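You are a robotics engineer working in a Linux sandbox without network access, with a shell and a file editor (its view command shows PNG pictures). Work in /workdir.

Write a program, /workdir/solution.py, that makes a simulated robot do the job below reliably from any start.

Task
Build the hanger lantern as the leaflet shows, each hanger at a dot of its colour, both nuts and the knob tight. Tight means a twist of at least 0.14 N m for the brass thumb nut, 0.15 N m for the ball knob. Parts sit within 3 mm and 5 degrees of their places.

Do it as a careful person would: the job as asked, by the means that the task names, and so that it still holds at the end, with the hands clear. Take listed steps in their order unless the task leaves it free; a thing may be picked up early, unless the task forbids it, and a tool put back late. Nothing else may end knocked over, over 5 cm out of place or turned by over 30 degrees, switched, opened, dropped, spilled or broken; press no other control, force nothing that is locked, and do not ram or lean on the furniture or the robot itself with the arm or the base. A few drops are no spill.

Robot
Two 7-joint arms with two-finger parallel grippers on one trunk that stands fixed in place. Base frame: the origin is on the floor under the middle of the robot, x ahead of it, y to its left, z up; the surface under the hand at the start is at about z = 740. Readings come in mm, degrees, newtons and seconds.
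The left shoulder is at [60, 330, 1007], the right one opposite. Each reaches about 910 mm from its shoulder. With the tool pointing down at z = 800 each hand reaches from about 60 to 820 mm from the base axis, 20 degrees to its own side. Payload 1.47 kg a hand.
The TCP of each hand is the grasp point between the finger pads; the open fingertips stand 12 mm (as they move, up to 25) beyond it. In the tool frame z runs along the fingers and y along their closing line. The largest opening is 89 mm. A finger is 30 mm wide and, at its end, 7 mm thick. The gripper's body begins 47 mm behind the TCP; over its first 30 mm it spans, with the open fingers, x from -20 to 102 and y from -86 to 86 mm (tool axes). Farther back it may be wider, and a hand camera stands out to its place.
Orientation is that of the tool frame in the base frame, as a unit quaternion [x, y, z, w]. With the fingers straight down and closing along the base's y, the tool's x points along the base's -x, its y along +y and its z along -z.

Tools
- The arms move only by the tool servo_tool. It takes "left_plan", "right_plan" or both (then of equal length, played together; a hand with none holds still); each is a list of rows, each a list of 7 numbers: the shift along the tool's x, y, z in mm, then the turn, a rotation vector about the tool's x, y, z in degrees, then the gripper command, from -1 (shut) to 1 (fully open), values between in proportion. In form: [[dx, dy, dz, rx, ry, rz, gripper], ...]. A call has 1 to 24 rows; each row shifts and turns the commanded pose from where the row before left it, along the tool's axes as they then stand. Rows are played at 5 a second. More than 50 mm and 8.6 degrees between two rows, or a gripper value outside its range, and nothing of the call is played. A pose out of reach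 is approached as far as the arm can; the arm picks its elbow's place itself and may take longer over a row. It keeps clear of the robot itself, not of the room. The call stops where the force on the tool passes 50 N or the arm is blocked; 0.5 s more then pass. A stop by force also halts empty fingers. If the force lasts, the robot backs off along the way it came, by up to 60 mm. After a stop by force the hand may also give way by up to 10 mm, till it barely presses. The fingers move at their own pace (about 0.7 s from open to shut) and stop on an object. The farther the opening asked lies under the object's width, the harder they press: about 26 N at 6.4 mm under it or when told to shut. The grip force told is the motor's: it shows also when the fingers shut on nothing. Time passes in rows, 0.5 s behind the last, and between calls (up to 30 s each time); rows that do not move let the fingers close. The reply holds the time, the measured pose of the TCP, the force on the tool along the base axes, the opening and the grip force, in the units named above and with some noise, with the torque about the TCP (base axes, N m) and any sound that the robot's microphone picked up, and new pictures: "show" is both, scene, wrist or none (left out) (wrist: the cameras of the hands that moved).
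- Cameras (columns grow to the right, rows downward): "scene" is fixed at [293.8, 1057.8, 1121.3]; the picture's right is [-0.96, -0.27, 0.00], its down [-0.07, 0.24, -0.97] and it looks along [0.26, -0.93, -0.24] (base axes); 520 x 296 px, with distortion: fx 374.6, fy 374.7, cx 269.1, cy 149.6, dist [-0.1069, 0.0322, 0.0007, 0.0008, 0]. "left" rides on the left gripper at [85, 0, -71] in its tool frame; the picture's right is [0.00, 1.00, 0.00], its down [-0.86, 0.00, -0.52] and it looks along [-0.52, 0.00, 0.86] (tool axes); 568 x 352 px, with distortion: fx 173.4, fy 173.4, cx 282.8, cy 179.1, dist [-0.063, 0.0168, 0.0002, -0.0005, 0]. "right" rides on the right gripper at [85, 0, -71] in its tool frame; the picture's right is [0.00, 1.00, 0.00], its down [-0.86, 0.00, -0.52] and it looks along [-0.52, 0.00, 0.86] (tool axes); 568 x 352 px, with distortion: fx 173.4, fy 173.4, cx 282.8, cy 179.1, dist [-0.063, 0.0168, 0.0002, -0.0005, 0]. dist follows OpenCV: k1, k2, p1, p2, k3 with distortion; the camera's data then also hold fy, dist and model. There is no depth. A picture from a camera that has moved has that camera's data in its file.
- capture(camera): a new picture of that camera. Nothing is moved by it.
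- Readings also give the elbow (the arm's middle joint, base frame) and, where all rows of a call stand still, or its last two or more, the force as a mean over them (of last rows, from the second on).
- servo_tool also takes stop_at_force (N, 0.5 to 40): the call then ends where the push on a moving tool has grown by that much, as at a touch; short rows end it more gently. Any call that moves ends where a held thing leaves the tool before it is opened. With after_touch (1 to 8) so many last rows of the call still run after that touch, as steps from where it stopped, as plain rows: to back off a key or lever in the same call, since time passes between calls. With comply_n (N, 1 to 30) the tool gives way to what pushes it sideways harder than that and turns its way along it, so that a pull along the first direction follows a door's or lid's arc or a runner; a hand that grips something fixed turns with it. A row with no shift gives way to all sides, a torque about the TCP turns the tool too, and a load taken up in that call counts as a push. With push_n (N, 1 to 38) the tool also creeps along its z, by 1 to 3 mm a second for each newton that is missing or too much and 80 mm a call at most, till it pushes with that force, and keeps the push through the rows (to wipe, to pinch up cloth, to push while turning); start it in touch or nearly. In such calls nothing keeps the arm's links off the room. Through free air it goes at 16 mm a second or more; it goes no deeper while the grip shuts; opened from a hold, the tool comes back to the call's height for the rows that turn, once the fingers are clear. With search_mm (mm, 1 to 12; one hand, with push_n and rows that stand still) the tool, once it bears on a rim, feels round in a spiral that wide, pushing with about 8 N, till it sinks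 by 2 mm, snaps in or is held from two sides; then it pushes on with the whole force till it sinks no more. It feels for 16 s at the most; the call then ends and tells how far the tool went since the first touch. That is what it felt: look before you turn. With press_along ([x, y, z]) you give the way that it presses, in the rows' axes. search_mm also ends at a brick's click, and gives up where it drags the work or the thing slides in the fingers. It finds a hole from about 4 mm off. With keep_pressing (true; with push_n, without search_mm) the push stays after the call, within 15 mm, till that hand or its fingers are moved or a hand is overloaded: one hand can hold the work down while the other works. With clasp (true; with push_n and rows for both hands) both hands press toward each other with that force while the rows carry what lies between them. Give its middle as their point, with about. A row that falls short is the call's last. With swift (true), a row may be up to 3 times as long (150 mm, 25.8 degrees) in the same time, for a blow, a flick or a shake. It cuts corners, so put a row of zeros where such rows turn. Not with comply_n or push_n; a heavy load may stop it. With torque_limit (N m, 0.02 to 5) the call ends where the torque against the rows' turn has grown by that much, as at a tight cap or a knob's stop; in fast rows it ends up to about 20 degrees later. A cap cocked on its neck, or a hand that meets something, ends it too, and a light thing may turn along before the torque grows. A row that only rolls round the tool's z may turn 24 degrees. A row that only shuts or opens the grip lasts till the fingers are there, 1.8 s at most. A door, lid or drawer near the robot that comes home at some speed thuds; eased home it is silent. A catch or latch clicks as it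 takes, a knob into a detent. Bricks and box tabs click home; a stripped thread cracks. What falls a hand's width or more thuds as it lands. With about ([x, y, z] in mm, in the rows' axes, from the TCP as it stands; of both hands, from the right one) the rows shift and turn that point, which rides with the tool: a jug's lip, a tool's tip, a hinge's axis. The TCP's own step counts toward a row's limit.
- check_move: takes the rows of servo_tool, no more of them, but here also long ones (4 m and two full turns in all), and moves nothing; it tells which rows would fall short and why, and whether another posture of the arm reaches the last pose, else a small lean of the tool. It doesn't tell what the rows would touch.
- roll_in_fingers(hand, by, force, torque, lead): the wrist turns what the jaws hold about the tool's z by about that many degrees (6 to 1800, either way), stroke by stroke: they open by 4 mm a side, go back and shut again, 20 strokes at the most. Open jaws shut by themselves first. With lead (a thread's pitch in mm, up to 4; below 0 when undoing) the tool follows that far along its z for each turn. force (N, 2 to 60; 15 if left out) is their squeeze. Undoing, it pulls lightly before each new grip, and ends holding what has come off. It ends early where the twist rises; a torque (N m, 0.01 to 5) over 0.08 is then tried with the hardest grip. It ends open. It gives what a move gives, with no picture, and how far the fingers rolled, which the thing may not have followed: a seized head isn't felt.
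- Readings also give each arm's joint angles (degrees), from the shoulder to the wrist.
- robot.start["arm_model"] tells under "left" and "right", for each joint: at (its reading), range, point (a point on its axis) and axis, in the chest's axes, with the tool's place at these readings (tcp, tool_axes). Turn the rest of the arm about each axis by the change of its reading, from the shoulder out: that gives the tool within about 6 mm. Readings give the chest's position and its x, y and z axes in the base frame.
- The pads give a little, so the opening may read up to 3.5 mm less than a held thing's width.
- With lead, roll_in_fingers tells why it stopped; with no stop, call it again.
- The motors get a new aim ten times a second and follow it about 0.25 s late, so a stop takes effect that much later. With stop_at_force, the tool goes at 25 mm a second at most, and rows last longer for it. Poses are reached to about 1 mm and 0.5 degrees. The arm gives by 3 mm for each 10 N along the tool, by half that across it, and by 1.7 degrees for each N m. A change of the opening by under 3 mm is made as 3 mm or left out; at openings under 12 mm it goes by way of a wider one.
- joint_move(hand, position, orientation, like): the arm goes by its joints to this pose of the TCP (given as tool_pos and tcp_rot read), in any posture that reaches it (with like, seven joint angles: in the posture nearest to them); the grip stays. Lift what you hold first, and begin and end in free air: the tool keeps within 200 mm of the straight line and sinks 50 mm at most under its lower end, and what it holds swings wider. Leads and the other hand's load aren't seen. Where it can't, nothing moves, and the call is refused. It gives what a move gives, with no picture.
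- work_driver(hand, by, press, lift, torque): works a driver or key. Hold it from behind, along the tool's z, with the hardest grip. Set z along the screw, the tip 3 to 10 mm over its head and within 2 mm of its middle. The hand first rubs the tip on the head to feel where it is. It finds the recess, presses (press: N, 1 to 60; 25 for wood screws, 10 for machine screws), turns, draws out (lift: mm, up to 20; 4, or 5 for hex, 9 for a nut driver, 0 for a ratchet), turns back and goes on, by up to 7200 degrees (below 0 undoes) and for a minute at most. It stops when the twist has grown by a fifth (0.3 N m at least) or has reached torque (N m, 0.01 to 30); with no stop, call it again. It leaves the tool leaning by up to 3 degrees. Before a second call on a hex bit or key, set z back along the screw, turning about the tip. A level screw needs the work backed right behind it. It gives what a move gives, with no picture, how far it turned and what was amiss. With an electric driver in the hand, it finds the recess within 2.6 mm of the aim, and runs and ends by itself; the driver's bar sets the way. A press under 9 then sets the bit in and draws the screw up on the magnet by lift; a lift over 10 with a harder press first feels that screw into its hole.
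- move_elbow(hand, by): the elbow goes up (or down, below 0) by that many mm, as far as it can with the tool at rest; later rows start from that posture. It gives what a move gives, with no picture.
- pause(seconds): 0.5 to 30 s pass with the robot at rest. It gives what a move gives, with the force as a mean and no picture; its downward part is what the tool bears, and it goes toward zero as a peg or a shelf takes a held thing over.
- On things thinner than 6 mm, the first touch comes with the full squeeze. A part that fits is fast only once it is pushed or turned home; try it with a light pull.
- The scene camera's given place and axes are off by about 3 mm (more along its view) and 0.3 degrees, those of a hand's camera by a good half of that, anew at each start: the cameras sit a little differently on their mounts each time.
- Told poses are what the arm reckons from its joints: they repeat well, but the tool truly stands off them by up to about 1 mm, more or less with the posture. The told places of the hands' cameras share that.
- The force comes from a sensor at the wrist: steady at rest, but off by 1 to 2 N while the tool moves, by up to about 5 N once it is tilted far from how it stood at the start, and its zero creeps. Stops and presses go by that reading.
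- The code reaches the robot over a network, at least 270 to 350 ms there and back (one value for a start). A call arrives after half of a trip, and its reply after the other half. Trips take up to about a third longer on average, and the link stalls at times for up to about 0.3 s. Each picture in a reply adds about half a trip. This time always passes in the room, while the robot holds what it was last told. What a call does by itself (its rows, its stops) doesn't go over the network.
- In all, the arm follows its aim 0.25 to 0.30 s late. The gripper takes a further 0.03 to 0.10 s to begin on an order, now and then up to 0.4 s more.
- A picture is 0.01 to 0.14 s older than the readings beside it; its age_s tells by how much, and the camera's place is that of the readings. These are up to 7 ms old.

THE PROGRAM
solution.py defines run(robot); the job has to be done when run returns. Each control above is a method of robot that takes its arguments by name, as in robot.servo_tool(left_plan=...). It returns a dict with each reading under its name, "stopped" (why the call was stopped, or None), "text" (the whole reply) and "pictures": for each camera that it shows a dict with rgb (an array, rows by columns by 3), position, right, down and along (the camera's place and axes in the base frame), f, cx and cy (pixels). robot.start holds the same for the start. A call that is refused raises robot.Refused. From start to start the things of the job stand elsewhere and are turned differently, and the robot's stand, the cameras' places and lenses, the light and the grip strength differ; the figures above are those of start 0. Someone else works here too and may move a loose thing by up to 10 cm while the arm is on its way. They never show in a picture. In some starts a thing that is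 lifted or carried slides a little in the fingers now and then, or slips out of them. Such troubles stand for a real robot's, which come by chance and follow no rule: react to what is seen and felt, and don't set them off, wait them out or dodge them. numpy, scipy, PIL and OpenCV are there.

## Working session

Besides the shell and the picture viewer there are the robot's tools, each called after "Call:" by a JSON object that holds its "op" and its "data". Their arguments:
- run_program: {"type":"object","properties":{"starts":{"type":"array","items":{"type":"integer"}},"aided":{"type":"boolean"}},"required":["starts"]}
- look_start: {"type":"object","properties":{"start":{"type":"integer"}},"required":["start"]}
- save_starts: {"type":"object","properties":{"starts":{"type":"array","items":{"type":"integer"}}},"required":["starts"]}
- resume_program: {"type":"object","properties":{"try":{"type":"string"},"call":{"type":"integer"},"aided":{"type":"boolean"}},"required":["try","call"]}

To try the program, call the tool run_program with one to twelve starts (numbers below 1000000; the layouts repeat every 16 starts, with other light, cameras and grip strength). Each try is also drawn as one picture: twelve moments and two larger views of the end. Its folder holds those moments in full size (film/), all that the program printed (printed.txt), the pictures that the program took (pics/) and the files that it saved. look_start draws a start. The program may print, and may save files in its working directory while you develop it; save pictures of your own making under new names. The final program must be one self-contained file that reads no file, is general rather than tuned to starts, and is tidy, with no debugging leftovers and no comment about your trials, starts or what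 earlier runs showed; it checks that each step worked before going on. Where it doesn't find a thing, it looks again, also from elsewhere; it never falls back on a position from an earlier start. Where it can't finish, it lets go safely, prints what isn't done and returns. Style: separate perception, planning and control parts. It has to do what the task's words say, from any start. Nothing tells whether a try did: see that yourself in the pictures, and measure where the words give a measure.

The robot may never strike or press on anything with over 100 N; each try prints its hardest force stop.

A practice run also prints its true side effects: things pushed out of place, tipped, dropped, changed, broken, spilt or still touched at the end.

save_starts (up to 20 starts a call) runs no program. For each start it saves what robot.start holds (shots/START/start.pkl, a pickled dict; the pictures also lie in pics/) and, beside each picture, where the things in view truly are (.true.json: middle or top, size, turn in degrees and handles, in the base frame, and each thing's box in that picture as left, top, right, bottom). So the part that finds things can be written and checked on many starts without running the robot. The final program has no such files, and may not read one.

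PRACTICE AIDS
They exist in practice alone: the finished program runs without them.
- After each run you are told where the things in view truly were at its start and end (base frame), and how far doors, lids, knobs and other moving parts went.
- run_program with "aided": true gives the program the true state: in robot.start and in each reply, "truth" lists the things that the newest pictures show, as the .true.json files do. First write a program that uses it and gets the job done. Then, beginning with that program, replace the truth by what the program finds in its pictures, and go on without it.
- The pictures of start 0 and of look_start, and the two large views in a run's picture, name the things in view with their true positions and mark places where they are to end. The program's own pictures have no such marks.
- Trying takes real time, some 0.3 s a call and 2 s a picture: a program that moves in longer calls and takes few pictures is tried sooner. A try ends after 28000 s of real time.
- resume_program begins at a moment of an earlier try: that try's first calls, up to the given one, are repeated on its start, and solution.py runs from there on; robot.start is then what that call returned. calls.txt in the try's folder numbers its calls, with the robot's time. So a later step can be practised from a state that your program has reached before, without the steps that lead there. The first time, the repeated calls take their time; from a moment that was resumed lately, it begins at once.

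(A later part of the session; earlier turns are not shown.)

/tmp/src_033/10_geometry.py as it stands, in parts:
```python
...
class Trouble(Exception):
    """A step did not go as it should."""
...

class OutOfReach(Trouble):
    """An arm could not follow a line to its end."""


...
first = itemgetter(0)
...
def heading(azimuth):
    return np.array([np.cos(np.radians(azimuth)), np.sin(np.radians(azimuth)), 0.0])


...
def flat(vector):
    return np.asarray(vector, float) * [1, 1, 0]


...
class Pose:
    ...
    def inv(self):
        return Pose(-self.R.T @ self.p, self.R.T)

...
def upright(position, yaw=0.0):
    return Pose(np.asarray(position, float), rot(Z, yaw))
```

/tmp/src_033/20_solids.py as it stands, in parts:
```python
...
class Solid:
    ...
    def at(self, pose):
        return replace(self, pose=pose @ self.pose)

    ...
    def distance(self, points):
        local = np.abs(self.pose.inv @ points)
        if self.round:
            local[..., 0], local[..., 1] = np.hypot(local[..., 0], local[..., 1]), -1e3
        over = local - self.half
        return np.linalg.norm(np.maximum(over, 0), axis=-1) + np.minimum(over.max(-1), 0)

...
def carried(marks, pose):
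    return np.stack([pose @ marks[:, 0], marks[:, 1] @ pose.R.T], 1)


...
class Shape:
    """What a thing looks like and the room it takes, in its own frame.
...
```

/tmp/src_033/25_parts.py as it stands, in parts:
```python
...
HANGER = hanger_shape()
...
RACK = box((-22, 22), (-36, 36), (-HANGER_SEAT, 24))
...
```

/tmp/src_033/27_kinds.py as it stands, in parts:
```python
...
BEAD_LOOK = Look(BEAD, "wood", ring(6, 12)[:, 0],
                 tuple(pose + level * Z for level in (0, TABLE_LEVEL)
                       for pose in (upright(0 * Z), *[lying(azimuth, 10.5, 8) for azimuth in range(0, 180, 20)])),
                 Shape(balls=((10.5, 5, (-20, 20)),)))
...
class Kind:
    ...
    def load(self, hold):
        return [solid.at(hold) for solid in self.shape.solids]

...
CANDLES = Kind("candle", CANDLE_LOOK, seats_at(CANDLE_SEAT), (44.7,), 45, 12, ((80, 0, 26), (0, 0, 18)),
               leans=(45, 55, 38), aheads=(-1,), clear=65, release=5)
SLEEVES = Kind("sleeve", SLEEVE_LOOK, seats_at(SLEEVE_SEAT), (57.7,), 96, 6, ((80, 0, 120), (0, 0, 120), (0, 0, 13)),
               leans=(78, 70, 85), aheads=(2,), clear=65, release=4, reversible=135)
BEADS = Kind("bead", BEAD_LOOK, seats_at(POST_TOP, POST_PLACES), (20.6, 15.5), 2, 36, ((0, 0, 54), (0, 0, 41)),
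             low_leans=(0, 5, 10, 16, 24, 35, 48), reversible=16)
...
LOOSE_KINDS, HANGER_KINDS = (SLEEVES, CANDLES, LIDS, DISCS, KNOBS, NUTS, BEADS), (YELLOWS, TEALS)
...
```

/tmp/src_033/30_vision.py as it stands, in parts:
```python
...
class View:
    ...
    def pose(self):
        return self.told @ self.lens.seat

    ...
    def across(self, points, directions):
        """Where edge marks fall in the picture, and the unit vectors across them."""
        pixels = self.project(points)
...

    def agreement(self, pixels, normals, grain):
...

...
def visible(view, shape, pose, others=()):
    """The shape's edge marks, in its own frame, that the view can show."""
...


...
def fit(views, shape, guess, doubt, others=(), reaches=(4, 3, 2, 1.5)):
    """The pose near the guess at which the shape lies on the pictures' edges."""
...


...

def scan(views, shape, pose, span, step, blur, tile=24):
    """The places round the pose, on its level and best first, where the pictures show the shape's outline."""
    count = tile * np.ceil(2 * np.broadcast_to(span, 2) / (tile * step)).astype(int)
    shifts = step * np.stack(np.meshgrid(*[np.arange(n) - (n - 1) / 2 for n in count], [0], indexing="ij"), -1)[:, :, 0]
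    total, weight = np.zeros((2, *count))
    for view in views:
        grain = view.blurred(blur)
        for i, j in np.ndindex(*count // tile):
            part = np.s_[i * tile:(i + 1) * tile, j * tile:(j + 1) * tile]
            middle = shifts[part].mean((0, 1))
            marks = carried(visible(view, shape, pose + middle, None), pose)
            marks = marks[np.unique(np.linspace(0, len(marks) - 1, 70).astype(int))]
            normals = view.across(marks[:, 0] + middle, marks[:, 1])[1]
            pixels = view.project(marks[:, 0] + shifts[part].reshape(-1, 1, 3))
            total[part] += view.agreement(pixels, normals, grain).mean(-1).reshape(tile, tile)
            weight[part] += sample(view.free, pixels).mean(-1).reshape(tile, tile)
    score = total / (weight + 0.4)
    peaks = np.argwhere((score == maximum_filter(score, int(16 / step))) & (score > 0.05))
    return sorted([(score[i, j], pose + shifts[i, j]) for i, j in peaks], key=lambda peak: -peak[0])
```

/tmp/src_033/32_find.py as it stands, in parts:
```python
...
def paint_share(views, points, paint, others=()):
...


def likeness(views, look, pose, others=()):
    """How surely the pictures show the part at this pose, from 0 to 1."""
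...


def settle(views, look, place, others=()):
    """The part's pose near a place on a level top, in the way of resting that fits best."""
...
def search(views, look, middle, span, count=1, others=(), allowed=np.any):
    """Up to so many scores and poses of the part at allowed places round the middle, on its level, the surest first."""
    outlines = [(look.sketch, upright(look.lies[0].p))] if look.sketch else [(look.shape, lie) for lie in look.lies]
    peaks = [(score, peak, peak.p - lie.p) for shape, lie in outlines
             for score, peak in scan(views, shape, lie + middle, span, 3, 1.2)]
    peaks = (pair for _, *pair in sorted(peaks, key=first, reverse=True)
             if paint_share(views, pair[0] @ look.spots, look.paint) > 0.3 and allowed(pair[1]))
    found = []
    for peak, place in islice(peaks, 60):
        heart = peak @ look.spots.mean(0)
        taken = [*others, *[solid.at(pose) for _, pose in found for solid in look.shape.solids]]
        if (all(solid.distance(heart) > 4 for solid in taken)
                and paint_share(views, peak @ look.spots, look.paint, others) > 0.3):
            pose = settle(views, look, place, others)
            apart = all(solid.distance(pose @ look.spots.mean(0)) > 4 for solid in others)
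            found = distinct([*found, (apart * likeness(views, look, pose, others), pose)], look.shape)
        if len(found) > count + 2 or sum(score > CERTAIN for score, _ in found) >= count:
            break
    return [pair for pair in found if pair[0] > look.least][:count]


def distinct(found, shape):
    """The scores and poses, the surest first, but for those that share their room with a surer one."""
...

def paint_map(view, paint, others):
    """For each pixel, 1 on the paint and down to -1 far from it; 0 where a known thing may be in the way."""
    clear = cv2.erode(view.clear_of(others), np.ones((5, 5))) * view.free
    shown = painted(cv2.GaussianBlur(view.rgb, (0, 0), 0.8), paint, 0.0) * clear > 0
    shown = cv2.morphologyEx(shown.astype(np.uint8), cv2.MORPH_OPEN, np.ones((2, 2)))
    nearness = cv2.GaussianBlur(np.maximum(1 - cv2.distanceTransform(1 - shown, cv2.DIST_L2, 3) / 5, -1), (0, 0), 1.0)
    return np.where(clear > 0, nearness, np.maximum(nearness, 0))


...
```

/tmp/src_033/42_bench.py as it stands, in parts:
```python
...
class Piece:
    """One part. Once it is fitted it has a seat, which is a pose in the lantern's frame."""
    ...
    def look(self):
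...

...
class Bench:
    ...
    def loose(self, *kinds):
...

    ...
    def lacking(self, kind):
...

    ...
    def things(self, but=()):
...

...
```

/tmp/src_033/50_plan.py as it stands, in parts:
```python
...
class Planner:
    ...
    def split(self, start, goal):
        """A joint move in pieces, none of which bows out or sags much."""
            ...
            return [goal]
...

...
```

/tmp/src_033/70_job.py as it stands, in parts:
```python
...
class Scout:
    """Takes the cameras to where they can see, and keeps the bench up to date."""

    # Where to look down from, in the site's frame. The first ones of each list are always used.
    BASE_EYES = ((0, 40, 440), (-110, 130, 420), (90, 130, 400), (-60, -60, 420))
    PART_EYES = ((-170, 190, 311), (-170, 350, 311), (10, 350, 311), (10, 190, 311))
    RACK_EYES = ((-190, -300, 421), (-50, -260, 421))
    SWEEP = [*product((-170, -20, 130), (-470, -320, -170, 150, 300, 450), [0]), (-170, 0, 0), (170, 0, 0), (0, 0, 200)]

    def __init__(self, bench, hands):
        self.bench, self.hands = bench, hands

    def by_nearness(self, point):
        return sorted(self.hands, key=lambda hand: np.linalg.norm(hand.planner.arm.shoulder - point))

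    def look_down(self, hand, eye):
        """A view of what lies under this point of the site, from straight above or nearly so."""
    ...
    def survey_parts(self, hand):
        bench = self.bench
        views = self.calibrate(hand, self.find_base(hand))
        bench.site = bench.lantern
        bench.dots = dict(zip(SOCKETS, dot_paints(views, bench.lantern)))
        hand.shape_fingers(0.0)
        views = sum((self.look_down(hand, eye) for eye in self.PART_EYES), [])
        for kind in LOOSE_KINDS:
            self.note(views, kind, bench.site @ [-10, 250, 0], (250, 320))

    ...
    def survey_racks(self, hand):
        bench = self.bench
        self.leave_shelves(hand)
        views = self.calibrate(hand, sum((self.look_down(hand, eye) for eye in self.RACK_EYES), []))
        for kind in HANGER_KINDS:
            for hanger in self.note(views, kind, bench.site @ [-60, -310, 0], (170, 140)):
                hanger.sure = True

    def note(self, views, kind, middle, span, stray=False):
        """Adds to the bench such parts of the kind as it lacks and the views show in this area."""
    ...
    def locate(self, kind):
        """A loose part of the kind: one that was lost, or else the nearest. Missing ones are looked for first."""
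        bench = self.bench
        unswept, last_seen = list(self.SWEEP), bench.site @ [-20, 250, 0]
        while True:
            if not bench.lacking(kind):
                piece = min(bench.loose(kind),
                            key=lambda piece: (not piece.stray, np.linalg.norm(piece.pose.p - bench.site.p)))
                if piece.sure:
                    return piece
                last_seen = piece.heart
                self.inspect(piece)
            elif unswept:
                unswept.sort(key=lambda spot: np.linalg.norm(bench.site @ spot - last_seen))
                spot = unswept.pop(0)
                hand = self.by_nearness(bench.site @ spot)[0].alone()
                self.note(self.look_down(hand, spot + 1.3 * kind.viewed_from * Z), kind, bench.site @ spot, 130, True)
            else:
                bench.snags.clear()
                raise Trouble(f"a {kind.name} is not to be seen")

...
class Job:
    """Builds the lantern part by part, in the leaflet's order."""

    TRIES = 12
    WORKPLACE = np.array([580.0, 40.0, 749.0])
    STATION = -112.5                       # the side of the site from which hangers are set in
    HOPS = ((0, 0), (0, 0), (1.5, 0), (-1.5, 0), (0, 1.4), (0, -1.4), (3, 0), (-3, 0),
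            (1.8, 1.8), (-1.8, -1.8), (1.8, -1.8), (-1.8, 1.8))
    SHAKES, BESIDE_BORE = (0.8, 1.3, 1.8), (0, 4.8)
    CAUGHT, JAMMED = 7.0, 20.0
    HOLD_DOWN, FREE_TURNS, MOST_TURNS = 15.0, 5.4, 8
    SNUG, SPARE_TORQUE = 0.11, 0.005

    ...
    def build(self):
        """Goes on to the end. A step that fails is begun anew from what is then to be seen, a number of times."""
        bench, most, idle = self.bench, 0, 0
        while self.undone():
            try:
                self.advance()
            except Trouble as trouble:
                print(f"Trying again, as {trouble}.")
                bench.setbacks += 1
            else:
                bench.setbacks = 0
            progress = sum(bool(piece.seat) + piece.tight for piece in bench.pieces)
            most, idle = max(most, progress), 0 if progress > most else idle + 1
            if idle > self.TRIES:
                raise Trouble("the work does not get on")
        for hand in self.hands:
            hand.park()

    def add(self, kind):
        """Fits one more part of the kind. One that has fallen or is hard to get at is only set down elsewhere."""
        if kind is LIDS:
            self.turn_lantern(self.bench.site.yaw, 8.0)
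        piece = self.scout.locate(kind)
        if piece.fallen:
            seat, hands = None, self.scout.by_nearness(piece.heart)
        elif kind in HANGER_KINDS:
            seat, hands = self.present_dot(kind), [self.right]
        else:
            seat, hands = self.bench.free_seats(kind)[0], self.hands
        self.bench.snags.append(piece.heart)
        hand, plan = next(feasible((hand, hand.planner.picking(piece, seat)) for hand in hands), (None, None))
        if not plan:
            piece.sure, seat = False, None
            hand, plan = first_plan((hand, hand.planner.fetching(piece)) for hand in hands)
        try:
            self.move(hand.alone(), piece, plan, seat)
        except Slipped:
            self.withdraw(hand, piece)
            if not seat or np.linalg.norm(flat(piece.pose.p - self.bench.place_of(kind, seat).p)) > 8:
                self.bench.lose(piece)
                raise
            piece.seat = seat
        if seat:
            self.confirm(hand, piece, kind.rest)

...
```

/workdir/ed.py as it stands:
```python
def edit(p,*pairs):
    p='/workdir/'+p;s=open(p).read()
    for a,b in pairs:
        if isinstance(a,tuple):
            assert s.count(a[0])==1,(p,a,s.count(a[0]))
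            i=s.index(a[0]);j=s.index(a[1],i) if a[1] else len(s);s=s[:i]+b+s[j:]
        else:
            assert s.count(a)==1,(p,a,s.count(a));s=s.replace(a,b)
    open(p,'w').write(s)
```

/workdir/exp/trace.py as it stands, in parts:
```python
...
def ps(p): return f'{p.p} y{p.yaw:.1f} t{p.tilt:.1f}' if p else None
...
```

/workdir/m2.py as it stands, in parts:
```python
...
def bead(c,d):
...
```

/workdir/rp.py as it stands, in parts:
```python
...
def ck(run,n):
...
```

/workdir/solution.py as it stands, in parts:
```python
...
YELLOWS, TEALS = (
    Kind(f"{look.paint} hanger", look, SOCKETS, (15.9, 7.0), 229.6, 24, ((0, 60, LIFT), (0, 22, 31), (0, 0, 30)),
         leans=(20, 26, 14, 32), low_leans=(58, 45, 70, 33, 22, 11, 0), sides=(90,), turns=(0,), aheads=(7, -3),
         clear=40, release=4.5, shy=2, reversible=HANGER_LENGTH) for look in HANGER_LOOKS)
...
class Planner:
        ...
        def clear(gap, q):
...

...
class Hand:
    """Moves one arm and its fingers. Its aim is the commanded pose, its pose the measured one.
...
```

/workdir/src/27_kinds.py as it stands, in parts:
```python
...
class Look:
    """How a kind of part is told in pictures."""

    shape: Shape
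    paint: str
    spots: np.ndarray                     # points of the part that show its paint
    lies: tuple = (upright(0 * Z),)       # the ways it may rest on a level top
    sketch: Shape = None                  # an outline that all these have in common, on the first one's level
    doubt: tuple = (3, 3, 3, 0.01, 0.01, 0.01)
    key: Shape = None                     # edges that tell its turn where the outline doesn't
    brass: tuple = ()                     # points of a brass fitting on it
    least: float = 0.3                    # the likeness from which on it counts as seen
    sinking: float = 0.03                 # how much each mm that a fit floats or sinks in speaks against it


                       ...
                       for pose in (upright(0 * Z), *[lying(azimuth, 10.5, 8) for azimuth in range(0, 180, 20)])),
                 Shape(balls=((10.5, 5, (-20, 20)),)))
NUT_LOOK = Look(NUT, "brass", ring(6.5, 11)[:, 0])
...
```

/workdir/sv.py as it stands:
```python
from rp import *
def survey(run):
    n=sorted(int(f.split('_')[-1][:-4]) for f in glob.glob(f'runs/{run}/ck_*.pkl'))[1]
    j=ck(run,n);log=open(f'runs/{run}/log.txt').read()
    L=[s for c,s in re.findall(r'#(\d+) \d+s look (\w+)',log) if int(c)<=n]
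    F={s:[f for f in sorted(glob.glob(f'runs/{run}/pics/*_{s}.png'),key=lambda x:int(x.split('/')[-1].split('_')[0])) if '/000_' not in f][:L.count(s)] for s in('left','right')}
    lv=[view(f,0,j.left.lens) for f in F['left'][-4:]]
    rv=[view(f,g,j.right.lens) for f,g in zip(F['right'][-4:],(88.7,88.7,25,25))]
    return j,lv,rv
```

```bash
cd /workdir; cp -r src /tmp/src_034; cat > /tmp/e.py <<'E'
import sys; sys.path.insert(0,'/workdir')
from ed import edit
edit('src/10_geometry.py',('''class OutOfReach(Trouble):''','''class Missing(Trouble):
    """A part has been looked for everywhere in vain."""


class OutOfReach(Trouble):'''))
edit('src/30_vision.py',('''def scan(views, shape''','''def roundness(views, rim, pose, others=()):
    """The support of a round outline in the direction in which it has least. Straight edges give about 0."""
    total, count = 0.0, 1
    ways = np.array([heading(angle)[:2] for angle in range(0, 180, 15)])
    for view in views:
        marks = carried(visible(view, rim, pose, others), pose)
        if len(marks):
            pixels, normals = view.across(marks[None, :, 0], marks[None, :, 1])
            sectors = np.abs(normals[0] @ ways.T) > np.cos(np.radians(30))
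            total += len(marks) * (view.agreement(pixels, normals, view.grain) @ sectors / (sectors.sum(0) + 1)).min()
            count += len(marks)
    return total / count


def scan(views, shape'''),
('''    brass: tuple = () ''','''    rim: Shape = None                     # a round outline, which has to show on all sides
    brass: tuple = () '''),
('''                 Shape(balls=((10.5, 5, (-20, 20)),)))''','''                 Shape(balls=((10.5, 5, (-20, 20)),)), rim=Shape(balls=((10.5, 8, (-20, 40)),)))'''))
edit('src/32_find.py',('''            apart = all(solid.distance(pose @ look.spots.mean(0)) > 4 for solid in others)
            found = distinct([*found, (apart * likeness(views, look, pose, others), pose)], look.shape)
''','''            apart = all(solid.distance(pose @ look.spots.mean(0)) > 4 for solid in others)
            ceiling = 1.4 * roundness(views, look.rim, pose, others) if look.rim else 1.0
            found = distinct([*found, (apart * min(likeness(views, look, pose, others), ceiling), pose)], look.shape)
'''),
('''def paint_map(view''','''def search_racks(views, middle, span, others):
    """The kinds and poses of the racked hangers, the surest first. Their paints are told once all of them are found."""
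    found = [pair for kind in HANGER_KINDS for pair in search(views, kind.look, middle, span, kind.count + 1, others)]
    poses = [pose for _, pose in distinct(found, HANGER)]

    def kind_at(pose):
        screens = [solid.at(other) for other in poses if other is not pose for solid in HANGER.solids]
        return max(HANGER_KINDS, key=lambda kind: paint_share(views, pose @ kind.look.spots, kind.look.paint, screens))

    return [(kind_at(pose), pose) for pose in poses]


def paint_map(view'''))
edit('src/70_job.py',('''        for kind in HANGER_KINDS:
            for hanger in self.note(views, kind, bench.site @ [-60, -310, 0], (170, 140)):
                hanger.sure = True
''','''        for kind, pose in search_racks(views, bench.site @ self.RACKS_MIDDLE, (170, 140), bench.things([RACK])):
            if bench.lacking(kind):
                bench.add(Piece(kind, pose, sure=True))
'''),
('''bench.site @ [-10, 250, 0], (250, 320))''','''bench.site @ self.PARTS_MIDDLE, (250, 320))'''),
('''    RACK_EYES = ((-190, -300, 421), (-50, -260, 421))
''','''    RACK_EYES = ((-190, -300, 421), (-50, -260, 421))
    PARTS_MIDDLE, RACKS_MIDDLE = (-10, 250, 0), (-60, -310, 0)
'''),
('''        unswept, last_seen = list(self.SWEEP), bench.site @ [-20, 250, 0]
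''','''        unswept = list(self.SWEEP)
        last_seen = bench.site @ (self.RACKS_MIDDLE if kind in HANGER_KINDS else self.PARTS_MIDDLE)
'''),
('''                last_seen = piece.heart
''','''                last_seen = piece.heart if len(unswept) == len(self.SWEEP) else last_seen
'''),
('''raise Trouble(f"a {kind.name} is not to be seen")''','''raise Missing(f"a {kind.name} is not to be seen")'''),
('''    TRIES = 12
''','''    TRIES, SEARCHES = 12, 3
'''),
('''                bench.setbacks += 1
''','''                bench.setbacks += 1
                idle += self.TRIES // self.SEARCHES * isinstance(trouble, Missing)
'''),
('''        piece = self.scout.locate(kind)
        if piece.fallen:''','''        for tall in filter(self.bench.astray, (CANDLES, SLEEVES, *HANGER_KINDS)):
            self.scout.locate(tall)
        piece = self.scout.locate(kind)
        if piece.fallen:'''),
('''        """Fits one more part of the kind. One that has fallen or is hard to get at is only set down elsewhere."""''',
'''        """Fits one more part of the kind. One that has fallen or is hard to get at is only set down elsewhere.

        Tall parts that are astray are found first, as they might be in the way.
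        """'''))
E
python /tmp/e.py; awk 'length>120' src/*.py; grep -n '__matmul__' -A8 src/10_geometry.py
cat > t67.py <<'E'
from sv import *
from multiprocessing import Pool
def one(run):
  try:
    j,lv,rv=survey(run);b=j.bench
    oldh=[(p.kind.name[0],p.pose.p) for p in b.loose(*HANGER_KINDS)];oldb=[p.heart for p in b.loose(BEADS)]
    b.pieces=[p for p in b.pieces if p.kind not in (BEADS,*HANGER_KINDS)];b.slots=[]
    t=time.process_time()
    fb=search(lv,BEAD_LOOK,flat(b.site@Scout.PARTS_MIDDLE)+b.site.p[2]*Z,(250,320),2,b.things([RACK]),b.on_table)
    t1=time.process_time()
    fh=search_racks(rv,b.site@Scout.RACKS_MIDDLE,(170,140),b.things([RACK]));t2=time.process_time()
    loc=sorted((round((b.site.inv@p).p[0]/140-.0),round((b.site.inv@p).p[1]/55),k.name[0]) for k,p in fh[:8])
    same=sum(any(n==k.name[0] and np.linalg.norm(q-p.p)<3 for n,q in oldh) for k,p in fh[:8])
    return f"{run} H{len(fh)} {''.join(l[2] for l in loc)} same{same}/{len(oldh)} {t2-t1:.0f}s | B "+' '.join(f"{s:.2f}{'=' if any(np.linalg.norm((p@(8*Z)-q)[:2])<8 for q in oldb) else '?'+str(p.p.round())}" for s,p in fb)+f' old{len(oldb)} {t1-t:.0f}s'
  except Exception as e: return f'{run} ERR {e!r}'
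runs=sorted(x.split('/')[1] for p in('032','033','034') for x in glob.glob(f'runs/{p}_*'))[::-1]
cv2.setNumThreads(1)
with Pool(2) as P:
    for l in P.imap(one,runs): print(l,flush=True)
E
time OMP_NUM_THREADS=1 OPENBLAS_NUM_THREADS=1 python t67.py
```

```text
87:    def __matmul__(self, other):
88-        if isinstance(other, Pose):
89-            return Pose(self.p + self.R @ other.p, self.R @ other.R)
90-        return np.asarray(other, float) @ self.R.T + self.p
91-
92-    def __add__(self, shift):
93-        return Pose(self.p + shift, self.R)
94-
95-    def __sub__(self, shift):
034_start96 ERR AttributeError("type object 'Scout' has no attribute 'PARTS_MIDDLE'")
034_start93 ERR AttributeError("type object 'Scout' has no attribute 'PARTS_MIDDLE'")
034_start92 ERR AttributeError("type object 'Scout' has no attribute 'PARTS_MIDDLE'")
034_start91 ERR AttributeError("type object 'Scout' has no attribute 'PARTS_MIDDLE'")
034_start89 ERR AttributeError("type object 'Scout' has no attribute 'PARTS_MIDDLE'")
034_start84 ERR AttributeError("type object 'Scout' has no attribute 'PARTS_MIDDLE'")
034_start83 ERR AttributeError("type object 'Scout' has no attribute 'PARTS_MIDDLE'")
034_start70 ERR AttributeError("type object 'Scout' has no attribute 'PARTS_MIDDLE'")
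033_start95 ERR AttributeError("type object 'Scout' has no attribute 'PARTS_MIDDLE'")
033_start94 ERR AttributeError("type object 'Scout' has no attribute 'PARTS_MIDDLE'")
033_start90 ERR AttributeError("type object 'Scout' has no attribute 'PARTS_MIDDLE'")
033_start88 ERR AttributeError("type object 'Scout' has no attribute 'PARTS_MIDDLE'")
033_start87 ERR AttributeError("type object 'Scout' has no attribute 'PARTS_MIDDLE'")
033_start86 ERR AttributeError("type object 'Scout' has no attribute 'PARTS_MIDDLE'")
033_start85 ERR AttributeError("type object 'Scout' has no attribute 'PARTS_MIDDLE'")
033_start82 ERR AttributeError("type object 'Scout' has no attribute 'PARTS_MIDDLE'")
033_start81 ERR AttributeError("type object 'Scout' has no attribute 'PARTS_MIDDLE'")
033_start80 ERR AttributeError("type object 'Scout' has no attribute 'PARTS_MIDDLE'")
033_start71 ERR AttributeError("type object 'Scout' has no attribute 'PARTS_MIDDLE'")
033_start68 ERR AttributeError("type object 'Scout' has no attribute 'PARTS_MIDDLE'")
032_start79 ERR AttributeError("type object 'Scout' has no attribute 'PARTS_MIDDLE'")
032_start78 ERR AttributeError("type object 'Scout' has no attribute 'PARTS_MIDDLE'")
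032_start77 ERR AttributeError("type object 'Scout' has no attribute 'PARTS_MIDDLE'")
032_start75 ERR AttributeError("type object 'Scout' has no attribute 'PARTS_MIDDLE'")
032_start74 ERR AttributeError("type object 'Scout' has no attribute 'PARTS_MIDDLE'")
032_start72 ERR AttributeError("type object 'Scout' has no attribute 'PARTS_MIDDLE'")
032_start71 ERR AttributeError("type object 'Scout' has no attribute 'PARTS_MIDDLE'")
032_start70 ERR AttributeError("type object 'Scout' has no attribute 'PARTS_MIDDLE'")
032_start68 ERR AttributeError("type object 'Scout' has no attribute 'PARTS_MIDDLE'")
032_start67 ERR AttributeError("type object 'Scout' has no attribute 'PARTS_MIDDLE'")
032_start66 ERR AttributeError("type object 'Scout' has no attribute 'PARTS_MIDDLE'")
032_start64 ERR AttributeError("type object 'Scout' has no attribute 'PARTS_MIDDLE'")Traceback (most recent call last):
  File "/tmp/e.py", line 8, in <module>
    edit('src/30_vision.py',('''def scan(views, shape''','''def roundness(views, rim, pose, others=()):
    ~~~~^^^^^^^^^^^^^^^^^^^^^^^^^^^^^^^^^^^^^^^^^^^^^^^^^^^^^^^^^^^^^^^^^^^^^^^^^^^^^^^^^^^^^^^^^^^^^^^
        """The support of a round outline in the direction in which it has least. Straight edges give about 0."""
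        ^^^^^^^^^^^^^^^^^^^^^^^^^^^^^^^^^^^^^^^^^^^^^^^^^^^^^^^^^^^^^^^^^^^^^^^^^^^^^^^^^^^^^^^^^^^^^^^^^^^^^^^^^
    ...<14 lines>...
        brass: tuple = () '''),
        ^^^^^^^^^^^^^^^^^^^^^^^
    ('''                 Shape(balls=((10.5, 5, (-20, 20)),)))''','''                 Shape(balls=((10.5, 5, (-20, 20)),)), rim=Shape(balls=((10.5, 8, (-20, 40)),)))'''))
    ^^^^^^^^^^^^^^^^^^^^^^^^^^^^^^^^^^^^^^^^^^^^^^^^^^^^^^^^^^^^^^^^^^^^^^^^^^^^^^^^^^^^^^^^^^^^^^^^^^^^^^^^^^^^^^^^^^^^^^^^^^^^^^^^^^^^^^^^^^^^^^^^^^^^^^^^^^^^^^^^^^^^^^
  File "/workdir/ed.py", line 8, in edit
    assert s.count(a)==1,(p,a,s.count(a));s=s.replace(a,b)
           ^^^^^^^^^^^^^
AssertionError: ('/workdir/src/30_vision.py', '    brass: tuple = () ', 0)

real	0m5.146s
user	0m8.131s
sys	0m1.052s
```

```bash
cd /workdir; cp /tmp/src_034/* src/; python - <<'E'
s=open('/tmp/e.py').read()
s=s.replace("""def scan(views, shape'''),
('''    brass: tuple""","""def scan(views, shape'''))
edit('src/27_kinds.py',('''    brass: tuple""")
open('/tmp/e.py','w').write(s)
E
python /tmp/e.py && awk 'length>120' src/*.py && time OMP_NUM_THREADS=1 OPENBLAS_NUM_THREADS=1 python t67.py
```

```text
034_start96 H8 tytytyty same8/8 5s | B 0.35= 0.32?[403. 133. 750.] old2 9s
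034_start93 H8 tytytyty same8/8 5s | B 0.43= 0.40= old2 6s
034_start92 H8 tytytyty same8/8 4s | B 0.59= 0.47= old2 4s
034_start91 H8 tytytyty same8/8 4s | B 0.42= old2 9s
034_start89 H8 tytytyty same8/8 5s | B 0.53= 0.42= old2 7s
034_start84 H8 tytytyty same8/8 5s | B 0.56= old2 8s
034_start83 H8 tytytyty same6/7 5s | B 0.45= 0.42= old2 9s
034_start70 H8 tytytyty same8/8 5s | B 0.47= old1 7s
033_start95 H8 tytytyty same8/8 5s | B 0.40= 0.36= old2 7s
033_start94 H8 tytytyty same8/8 5s | B 0.43= 0.39= old2 6s
033_start90 H8 tytytyty same8/8 5s | B 0.47= 0.45= old2 3s
033_start88 H8 tytytyty same8/8 4s | B 0.58= 0.39= old2 8s
033_start87 H9 tytytyty same8/8 4s | B 0.49= 0.43= old2 8s
033_start86 H8 tytytyty same8/8 4s | B 0.46= 0.35= old2 8s
033_start85 H8 tytytyty same8/8 5s | B 0.42= 0.31= old2 8s
033_start82 H8 tytytyty same8/8 5s | B 0.46= 0.43= old2 7s
033_start81 H8 tytytyty same8/8 5s | B 0.47= 0.41= old2 6s
033_start80 H8 tytytyty same8/8 4s | B 0.39= 0.38= old2 7s
033_start71 H8 tytytyty same8/8 5s | B 0.45= 0.44= old2 7s
033_start68 H8 tytytyty same8/8 4s | B 0.60= 0.38= old2 8s
032_start79 H8 tytytyty same8/8 5s | B 0.51= 0.46= old2 4s
032_start78 H8 tytytyty same8/8 4s | B 0.47= 0.40= old2 7s
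032_start77 H8 tytytyty same8/8 5s | B 0.46= 0.41= old2 6s
032_start75 H8 tytytyty same8/8 4s | B 0.48= old2 8s
032_start74 H8 tytytyty same8/8 5s | B 0.46= 0.44= old2 6s
032_start72 H8 tytytyty same8/8 5s | B 0.61= 0.41= old2 7s
032_start71 H8 tytytyty same8/8 4s | B 0.45= 0.45= old2 7s
032_start70 H8 tytytyty same8/8 4s | B 0.49= old1 8s
032_start68 H8 tytytyty same8/8 4s | B 0.58= 0.39= old2 8s
032_start67 H8 tytytyty same8/8 5s | B 0.48= 0.42= old2 8s
032_start66 H8 tytytyty same8/8 4s | B 0.41= old2 7s
032_start64 H8 tytytyty same8/8 6s | B 0.38= 0.31= old2 7s
real	3m18.750s
user	6m17.294s
sys	0m0.514s
```

```bash
cd /workdir; cat > t68.py <<'E'
from sv import *
for run in ('034_start91','032_start75','032_start66','034_start96','034_start84','033_start85','032_start64'):
    j,lv,rv=survey(run);b=j.bench
    old=[p.pose for p in b.loose(BEADS)]
    b.pieces=[p for p in b.pieces if p.kind not in (BEADS,*HANGER_KINDS)];b.slots=[];oth=b.things([RACK]);look=BEAD_LOOK
    log=open(f'runs/{run}/log.txt').read()
    print(run,re.findall(r'truth.*bead.*',log)[:1],re.findall(r'measure bead (\[.*?\])',log)[:4])
    if run.endswith('84'): old=[settle(lv,look,V(569.11,350.14,747.34),oth)]
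    for p in old:
        q=fit(lv,look.rim,p,look.doubt,oth)
        print('  ',ps(p),'mid',p@(8*Z),f'like {likeness(lv,look,p,oth):.2f} round {roundness(lv,look.rim,p,oth):.2f} refit',q@(8*Z),f'{roundness(lv,look.rim,q,oth):.2f} {likeness(lv,look,q,oth):.2f}')
E
python t68.py
```

```text
034_start91 ['truth wooden bead [479.0, 186.0, 757.0] 28.0 0 [749.0, 765.0]'] ['[478.8 186.1 749.5]', '[667.4  58.1 955.2]', '[535.  253.8 749.5]', '[667.3 151.6 955.4]']
   [530.09 261.1  752.81] y119.9 t90.0 mid [534.09 254.17 752.81] like 0.50 round 0.30 refit [534.23 254.27 757.09] 0.45 0.58
   [483.55 183.99 756.83] y-56.3 t90.0 mid [479.07 190.63 756.83] like 0.39 round 0.02 refit [478.26 186.71 754.42] 0.17 0.43
032_start75 ['truth wooden bead [479.0, 186.0, 757.0] 28.0 0 [749.0, 765.0]'] ['[479.5 185.4 749.8]', '[480.4 185.4 750. ]', '[667.8  58.3 955.7]', '[535.7 253.5 750.3]']
   [530.62 259.3  753.79] y130.5 t90.0 mid [535.98 253.36 753.79] like 0.48 round 0.40 refit [535.19 254.22 758.06] 0.50 0.59
   [484.25 183.84 757.44] y-56.7 t90.0 mid [479.77 190.47 757.44] like 0.41 round 0.01 refit [479.41 186.81 755.51] 0.15 0.41
032_start66 ['truth wooden bead [489.0, 195.0, 757.0] -24.0 0 [749.0, 765.0]'] ['[488.9 195.3 749.1]', '[616.3  10.  954.6]', '[437.5 164.2 749.7]', '[615.9 101.9 955.3]']
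   [435.84 174.75 750.7 ] y-88.8 t90.0 mid [435.56 166.76 750.7 ] like 0.47 round 0.20 refit [435.1  168.15 751.77] 0.16 0.42
   [488.41 195.39 748.1 ] y-0.0 t0.0 mid [488.41 195.39 756.1 ] like 0.41 round 0.32 refit [487.18 198.33 751.02] 0.24 0.20
034_start96 ['truth wooden bead [405.0, 138.0, 757.0] 82.0 0 [749.0, 765.0]'] ['[405.5 138.2 749.1]', '[568.2 -40.7 955.1]', '[381.6 244.1 749.1]', '[568.6  51.3 955.4]']
   [335.19 -49.13 749.72] y-164.0 t90.0 mid [342.88 -46.93 749.72] like 0.37 round 0.12 refit [341.41 -48.18 750.02] 0.10 0.34
   [376.57 251.66 751.29] y-55.8 t90.0 mid [380.57 244.73 751.29] like 0.35 round 0.27 refit [380.71 246.14 752.87] 0.25 0.35
034_start84 ['truth wooden bead [571.0, 351.0, 757.0] -70.0 0 [749.0, 765.0]'] []
   [566.37 361.64 751.88] y108.0 t90.0 mid [568.84 354.03 751.88] like 0.24 round 0.23 refit [568.9  350.91 751.58] 0.27 0.33
033_start85 ['truth wooden bead [359.0, 284.0, 750.0] 91.0 90 [738.0, 763.0]'] ['[366.9 283.3 750.6]', '[567.3   8.  955.3]', '[451.5 122.3 749.9]', '[566.9 100.5 955.7]']
   [366.45 283.82 750.5 ] y34.9 t90.0 mid [358.45 283.82 750.5 ] like 0.42 round 0.32 refit [358.07 284.02 749.38] 0.31 0.41
   [767.22 525.48 763.12] y-55.5 t90.0 mid [771.7  518.84 763.12] like 0.33 round 0.22 refit [771.13 518.46 763.51] 0.23 0.32
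032_start64 ['truth wooden bead [405.0, 138.0, 757.0] 82.0 0 [749.0, 765.0]'] ['[405.8 137.2 749.7]', '[567.1 -41.  954.2]', '[381.2 243.6 748.7]', '[568.   51.  954.9]']
   [380.31 244.42 748.23] y-0.0 t0.0 mid [380.31 244.42 756.23] like 0.38 round 0.36 refit [380.5  244.12 756.24] 0.37 0.38
   [404.26 138.32 747.87] y-0.0 t0.0 mid [404.26 138.32 755.87] like 0.35 round 0.22 refit [402.85 141.23 749.86] 0.28 0.22
```

```bash
cd /workdir; cat > t69.py <<'E'
from sv import *
from multiprocessing import Pool
look=BEAD_LOOK
def rr(vs,mid,z,oth):
    pk=scan(vs,look.sketch,upright(V(mid[0],mid[1],z)),10,3,1.2,tile=8)
    if not pk: return [0,0,0]
    p=pk[0][1];out=[]
    for ds in ([0],[3,-5]):
        out.append(max(roundness(vs,look.sketch,fit(vs,look.sketch,p+dz*Z,(3,3,3,.01,.01,.01),oth),oth) for dz in ds))
    out.append(max(roundness(vs,look.sketch,fit(vs,look.sketch,p+dz*Z,(3,3,.5,.01,.01,.01),oth),oth) for dz in (4,-5)))
    return out
D=pickle.load(open('/tmp/beads.pkl','rb'));R=pickle.load(open('/tmp/beadrows2.pkl','rb'))
def sup(r):
    a=np.concatenate([q[0][1] for q,d in r['per'] if q[0] is not None] or [np.zeros(0)]);return a.sum()/(len(a)+12)
def row(i):
    d,r=D[i],R[i];j=ck(d['run'],d['ck']);vs=[view(f,g,getattr(j,s_).lens) for f,s_,g in d['looks']]
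    oth=j.bench.things([*j.bench.loose(BEADS,CANDLES,SLEEVES),RACK])
    z=j.bench.site.p[2]+(28 if r['mid'][2]>775 else 0)
    return r['dist'],r['n'],r['run'],r['mid'],r['score'],rr(vs,r['mid'],z,oth)
cv2.setNumThreads(1)
with Pool(2) as P: O=P.map(row,[i for i,r in enumerate(R) if abs(sup(r)-r['score'])<0.08 or sup(r)>r['score']])
for k in range(3):
  for n in (1,2,4):
    T=[o[5][k] for o in O if o[0]<6 and o[1]==n];F=[o[5][k] for o in O if o[0]>25 and o[1]==n]
    print(k,n,len(T),len(F),'T',np.sort(T)[:6],np.median(T).round(2),'F',np.sort(F)[-9:])
for run,m in (('034_start91',(479,186)),('032_start75',(479,186)),('032_start66',(437,164)),('034_start96',(405,138)),('034_start96',(381,244)),('034_start84',(571,351)),('034_start70',(852,120)),('034_start96',(343,-47)),('034_start84',(848,144)),('033_start85',(771,519))):
    j,lv,rv=survey(run);b=j.bench;b.pieces=[p for p in b.pieces if p.kind not in (BEADS,*HANGER_KINDS)];b.slots=[]
    print(run,m,np.array(rr(lv,m,b.site.p[2],b.things([RACK]))))
E
time OMP_NUM_THREADS=1 OPENBLAS_NUM_THREADS=1 python t69.py
```

```text
0 1 6 25 T [0.29 0.31 0.31 0.33 0.37 0.47] 0.32 F [0.   0.01 0.02 0.02 0.06 0.09 0.09 0.12 0.14]
0 2 85 40 T [0.15 0.22 0.23 0.27 0.27 0.27] 0.46 F [0.03 0.04 0.06 0.13 0.15 0.23 0.49 0.5  0.55]
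0 4 42 4 T [0.23 0.24 0.24 0.25 0.25 0.26] 0.4 F [0.22 0.32 0.43 0.57]
1 1 6 25 T [0.28 0.32 0.32 0.35 0.4  0.49] 0.34 F [0.02 0.08 0.09 0.09 0.12 0.13 0.15 0.21 0.25]
1 2 85 40 T [0.22 0.23 0.27 0.29 0.29 0.33] 0.47 F [0.04 0.04 0.06 0.12 0.15 0.23 0.49 0.5  0.55]
1 4 42 4 T [0.23 0.24 0.24 0.24 0.26 0.26] 0.41 F [0.22 0.32 0.44 0.58]
2 1 6 25 T [0.26 0.31 0.32 0.32 0.36 0.39] 0.32 F [0.07 0.09 0.09 0.12 0.13 0.17 0.17 0.2  0.24]
2 2 85 40 T [0.05 0.22 0.27 0.32 0.33 0.33] 0.46 F [0.04 0.04 0.05 0.07 0.16 0.24 0.49 0.49 0.54]
2 4 42 4 T [0.24 0.24 0.25 0.26 0.26 0.26] 0.42 F [0.12 0.3  0.43 0.56]
034_start91 (479, 186) [0.17 0.17 0.28]
032_start75 (479, 186) [0.15 0.15 0.19]
032_start66 (437, 164) [0.35 0.35 0.38]
034_start96 (405, 138) [0.25 0.25 0.25]
034_start96 (381, 244) [0.33 0.33 0.31]
034_start84 (571, 351) [0.3  0.3  0.38]
034_start70 (852, 120) [0.25 0.26 0.25]
034_start96 (343, -47) [0.14 0.15 0.16]
034_start84 (848, 144) [0.1  0.1  0.14]
033_start85 (771, 519) [0.22 0.22 0.19]
real	1m8.989s
user	2m3.814s
sys	0m0.652s
```

```bash
cd /workdir; cat > /tmp/e.py <<'E'
import sys; sys.path.insert(0,'/workdir')
from ed import edit
edit('src/27_kinds.py',('''    rim: Shape = None                     # a round outline, which has to show on all sides
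''','''    ball: bool = False                    # whether its sketch is a rim that has to show all the way round
'''),(''', rim=Shape(balls=((10.5, 8, (-20, 40)),)))''',''', ball=True)'''))
edit('src/30_vision.py',('''def roundness(views, rim, pose, others=()):
    """The support of a round outline in the direction in which it has least. Straight edges give about 0."""
    total, count = 0.0, 1
''','''def roundness(views, rim, guess, others):
    """The support of a round outline near the guess, in the direction where it has least. Straight edges give 0."""
    pose, total, count = fit(views, rim, guess, (3, 3, 3, 0.01, 0.01, 0.01), others), 0.0, 1
'''))
edit('src/32_find.py',(('''            pose = settle(views, look, place, others)
''','''        if len(found) > count + 2'''),'''            trust = min(1.0, 5 * roundness(views, look.sketch, peak, others)) if look.ball else 1.0
            if trust > 0.6:
                pose = settle(views, look, place, others)
                trust *= all(solid.distance(pose @ look.spots.mean(0)) > 4 for solid in others)
                found = distinct([*found, (trust * likeness(views, look, pose, others), pose)], look.shape)
'''))
E
python /tmp/e.py && awk 'length>120' src/*.py; sed -i "s/^runs=sorted.*/runs='034_start96 034_start91 034_start84 034_start70 033_start85 033_start86 032_start75 032_start66 032_start64 032_start70'.split()/" t67.py;  time OMP_NUM_THREADS=1 OPENBLAS_NUM_THREADS=1 python t67.py
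```

```text
034_start96 H8 tytytyty same8/8 5s | B 0.35= 0.32?[403. 133. 750.] old2 9s
034_start91 H8 tytytyty same8/8 4s | B 0.50= 0.33= old2 6s
034_start84 H8 tytytyty same8/8 5s | B 0.56= old2 8s
034_start70 H8 tytytyty same8/8 5s | B 0.47= 0.32?[852. 120. 742.] old1 11s
033_start85 H8 tytytyty same8/8 5s | B 0.42= 0.32?[455. 122. 755.] old2 7s
033_start86 H8 tytytyty same8/8 4s | B 0.46= 0.35= old2 9s
032_start75 H8 tytytyty same8/8 4s | B 0.48= 0.31= old2 6s
032_start66 H8 tytytyty same8/8 5s | B 0.47= 0.41= old2 8s
032_start64 H8 tytytyty same8/8 6s | B 0.38= 0.35= old2 5s
032_start70 H8 tytytyty same8/8 4s | B 0.49= 0.38?[494. 379. 746.] old1 10s
real	1m13.940s
user	2m9.564s
sys	0m0.352s
```

```bash
cd /workdir; cat > /tmp/e.py <<'E'
import sys; sys.path.insert(0,'/workdir')
from ed import edit
edit('src/70_job.py',('''                piece = min(bench.loose(kind),
                            key=lambda piece: (not piece.stray, np.linalg.norm(piece.pose.p - bench.site.p)))
''','''                piece = min(bench.loose(kind), key=lambda piece: (
                    not piece.stray, piece.stray and piece.sure, np.linalg.norm(piece.pose.p - bench.site.p)))
'''))
E
python /tmp/e.py; awk 'length>120' src/*.py; ./b.sh final; python -m pyflakes solution.py 2>&1 | head; cp -r src /tmp/src_035; cp solution.py /tmp/solution_035.py
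cat > t70.py <<'E'
from rp import *
# dry run of locate/add bookkeeping with a scout that takes no pictures
j=ck('034_start84',30);b=j.bench
b.pieces=[p for p in b.pieces if p.kind is not BEADS]+b.loose(BEADS)[:1]
spots=[]
Scout.look_down=lambda s,h,e:(spots.append(tuple(np.round(e))),[])[1]
Hand.alone=lambda h:h
try: j.scout.locate(BEADS)
except Missing as e: print('Missing:',e,len(spots),[tuple(map(int,s[:2])) for s in spots[:9]])
b.pieces.remove(b.loose(TEALS)[0]);spots.clear()
try: j.add(CANDLES)
except Missing as e: print('Missing:',e,len(spots),[tuple(map(int,s[:2])) for s in spots[:5]])
try: j.build()
except Trouble as e: print(e)
E
python t70.py; sed -n 1,30p solution.py
```

```text
2375 solution.py
python3.13: No module named pyflakes
Missing: a bead is not to be seen 21 [(-20, 300), (-20, 150), (130, 300), (-170, 300), (130, 150), (-170, 150), (-20, 450), (130, 450), (-170, 450)]
Missing: a teal hanger is not to be seen 21 [(-20, -320), (-170, -320), (-20, -170), (-20, -470), (-170, -170)]
Trying again, as a teal hanger is not to be seen.
Trying again, as a teal hanger is not to be seen.
Trying again, as a teal hanger is not to be seen.
the work does not get on
"""Builds the hanger lantern: candle, sleeve, beads, disc, nuts, hangers, lid and knob.

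Lengths are in mm, angles in degrees, forces in N, all in the robot's base frame unless said otherwise.
"""
import copy
import heapq
from contextlib import suppress
from dataclasses import dataclass, field, replace
from functools import partial
from itertools import islice, product
from operator import itemgetter

import cv2
import numpy as np
from scipy.ndimage import gaussian_filter1d, maximum_filter
from scipy.optimize import least_squares
from scipy.spatial.transform import Rotation


class Trouble(Exception):
    """A step did not go as it should."""


class Slipped(Trouble):
    """A held part has left the fingers."""


class Missing(Trouble):
    """A part has been looked for everywhere in vain."""
```

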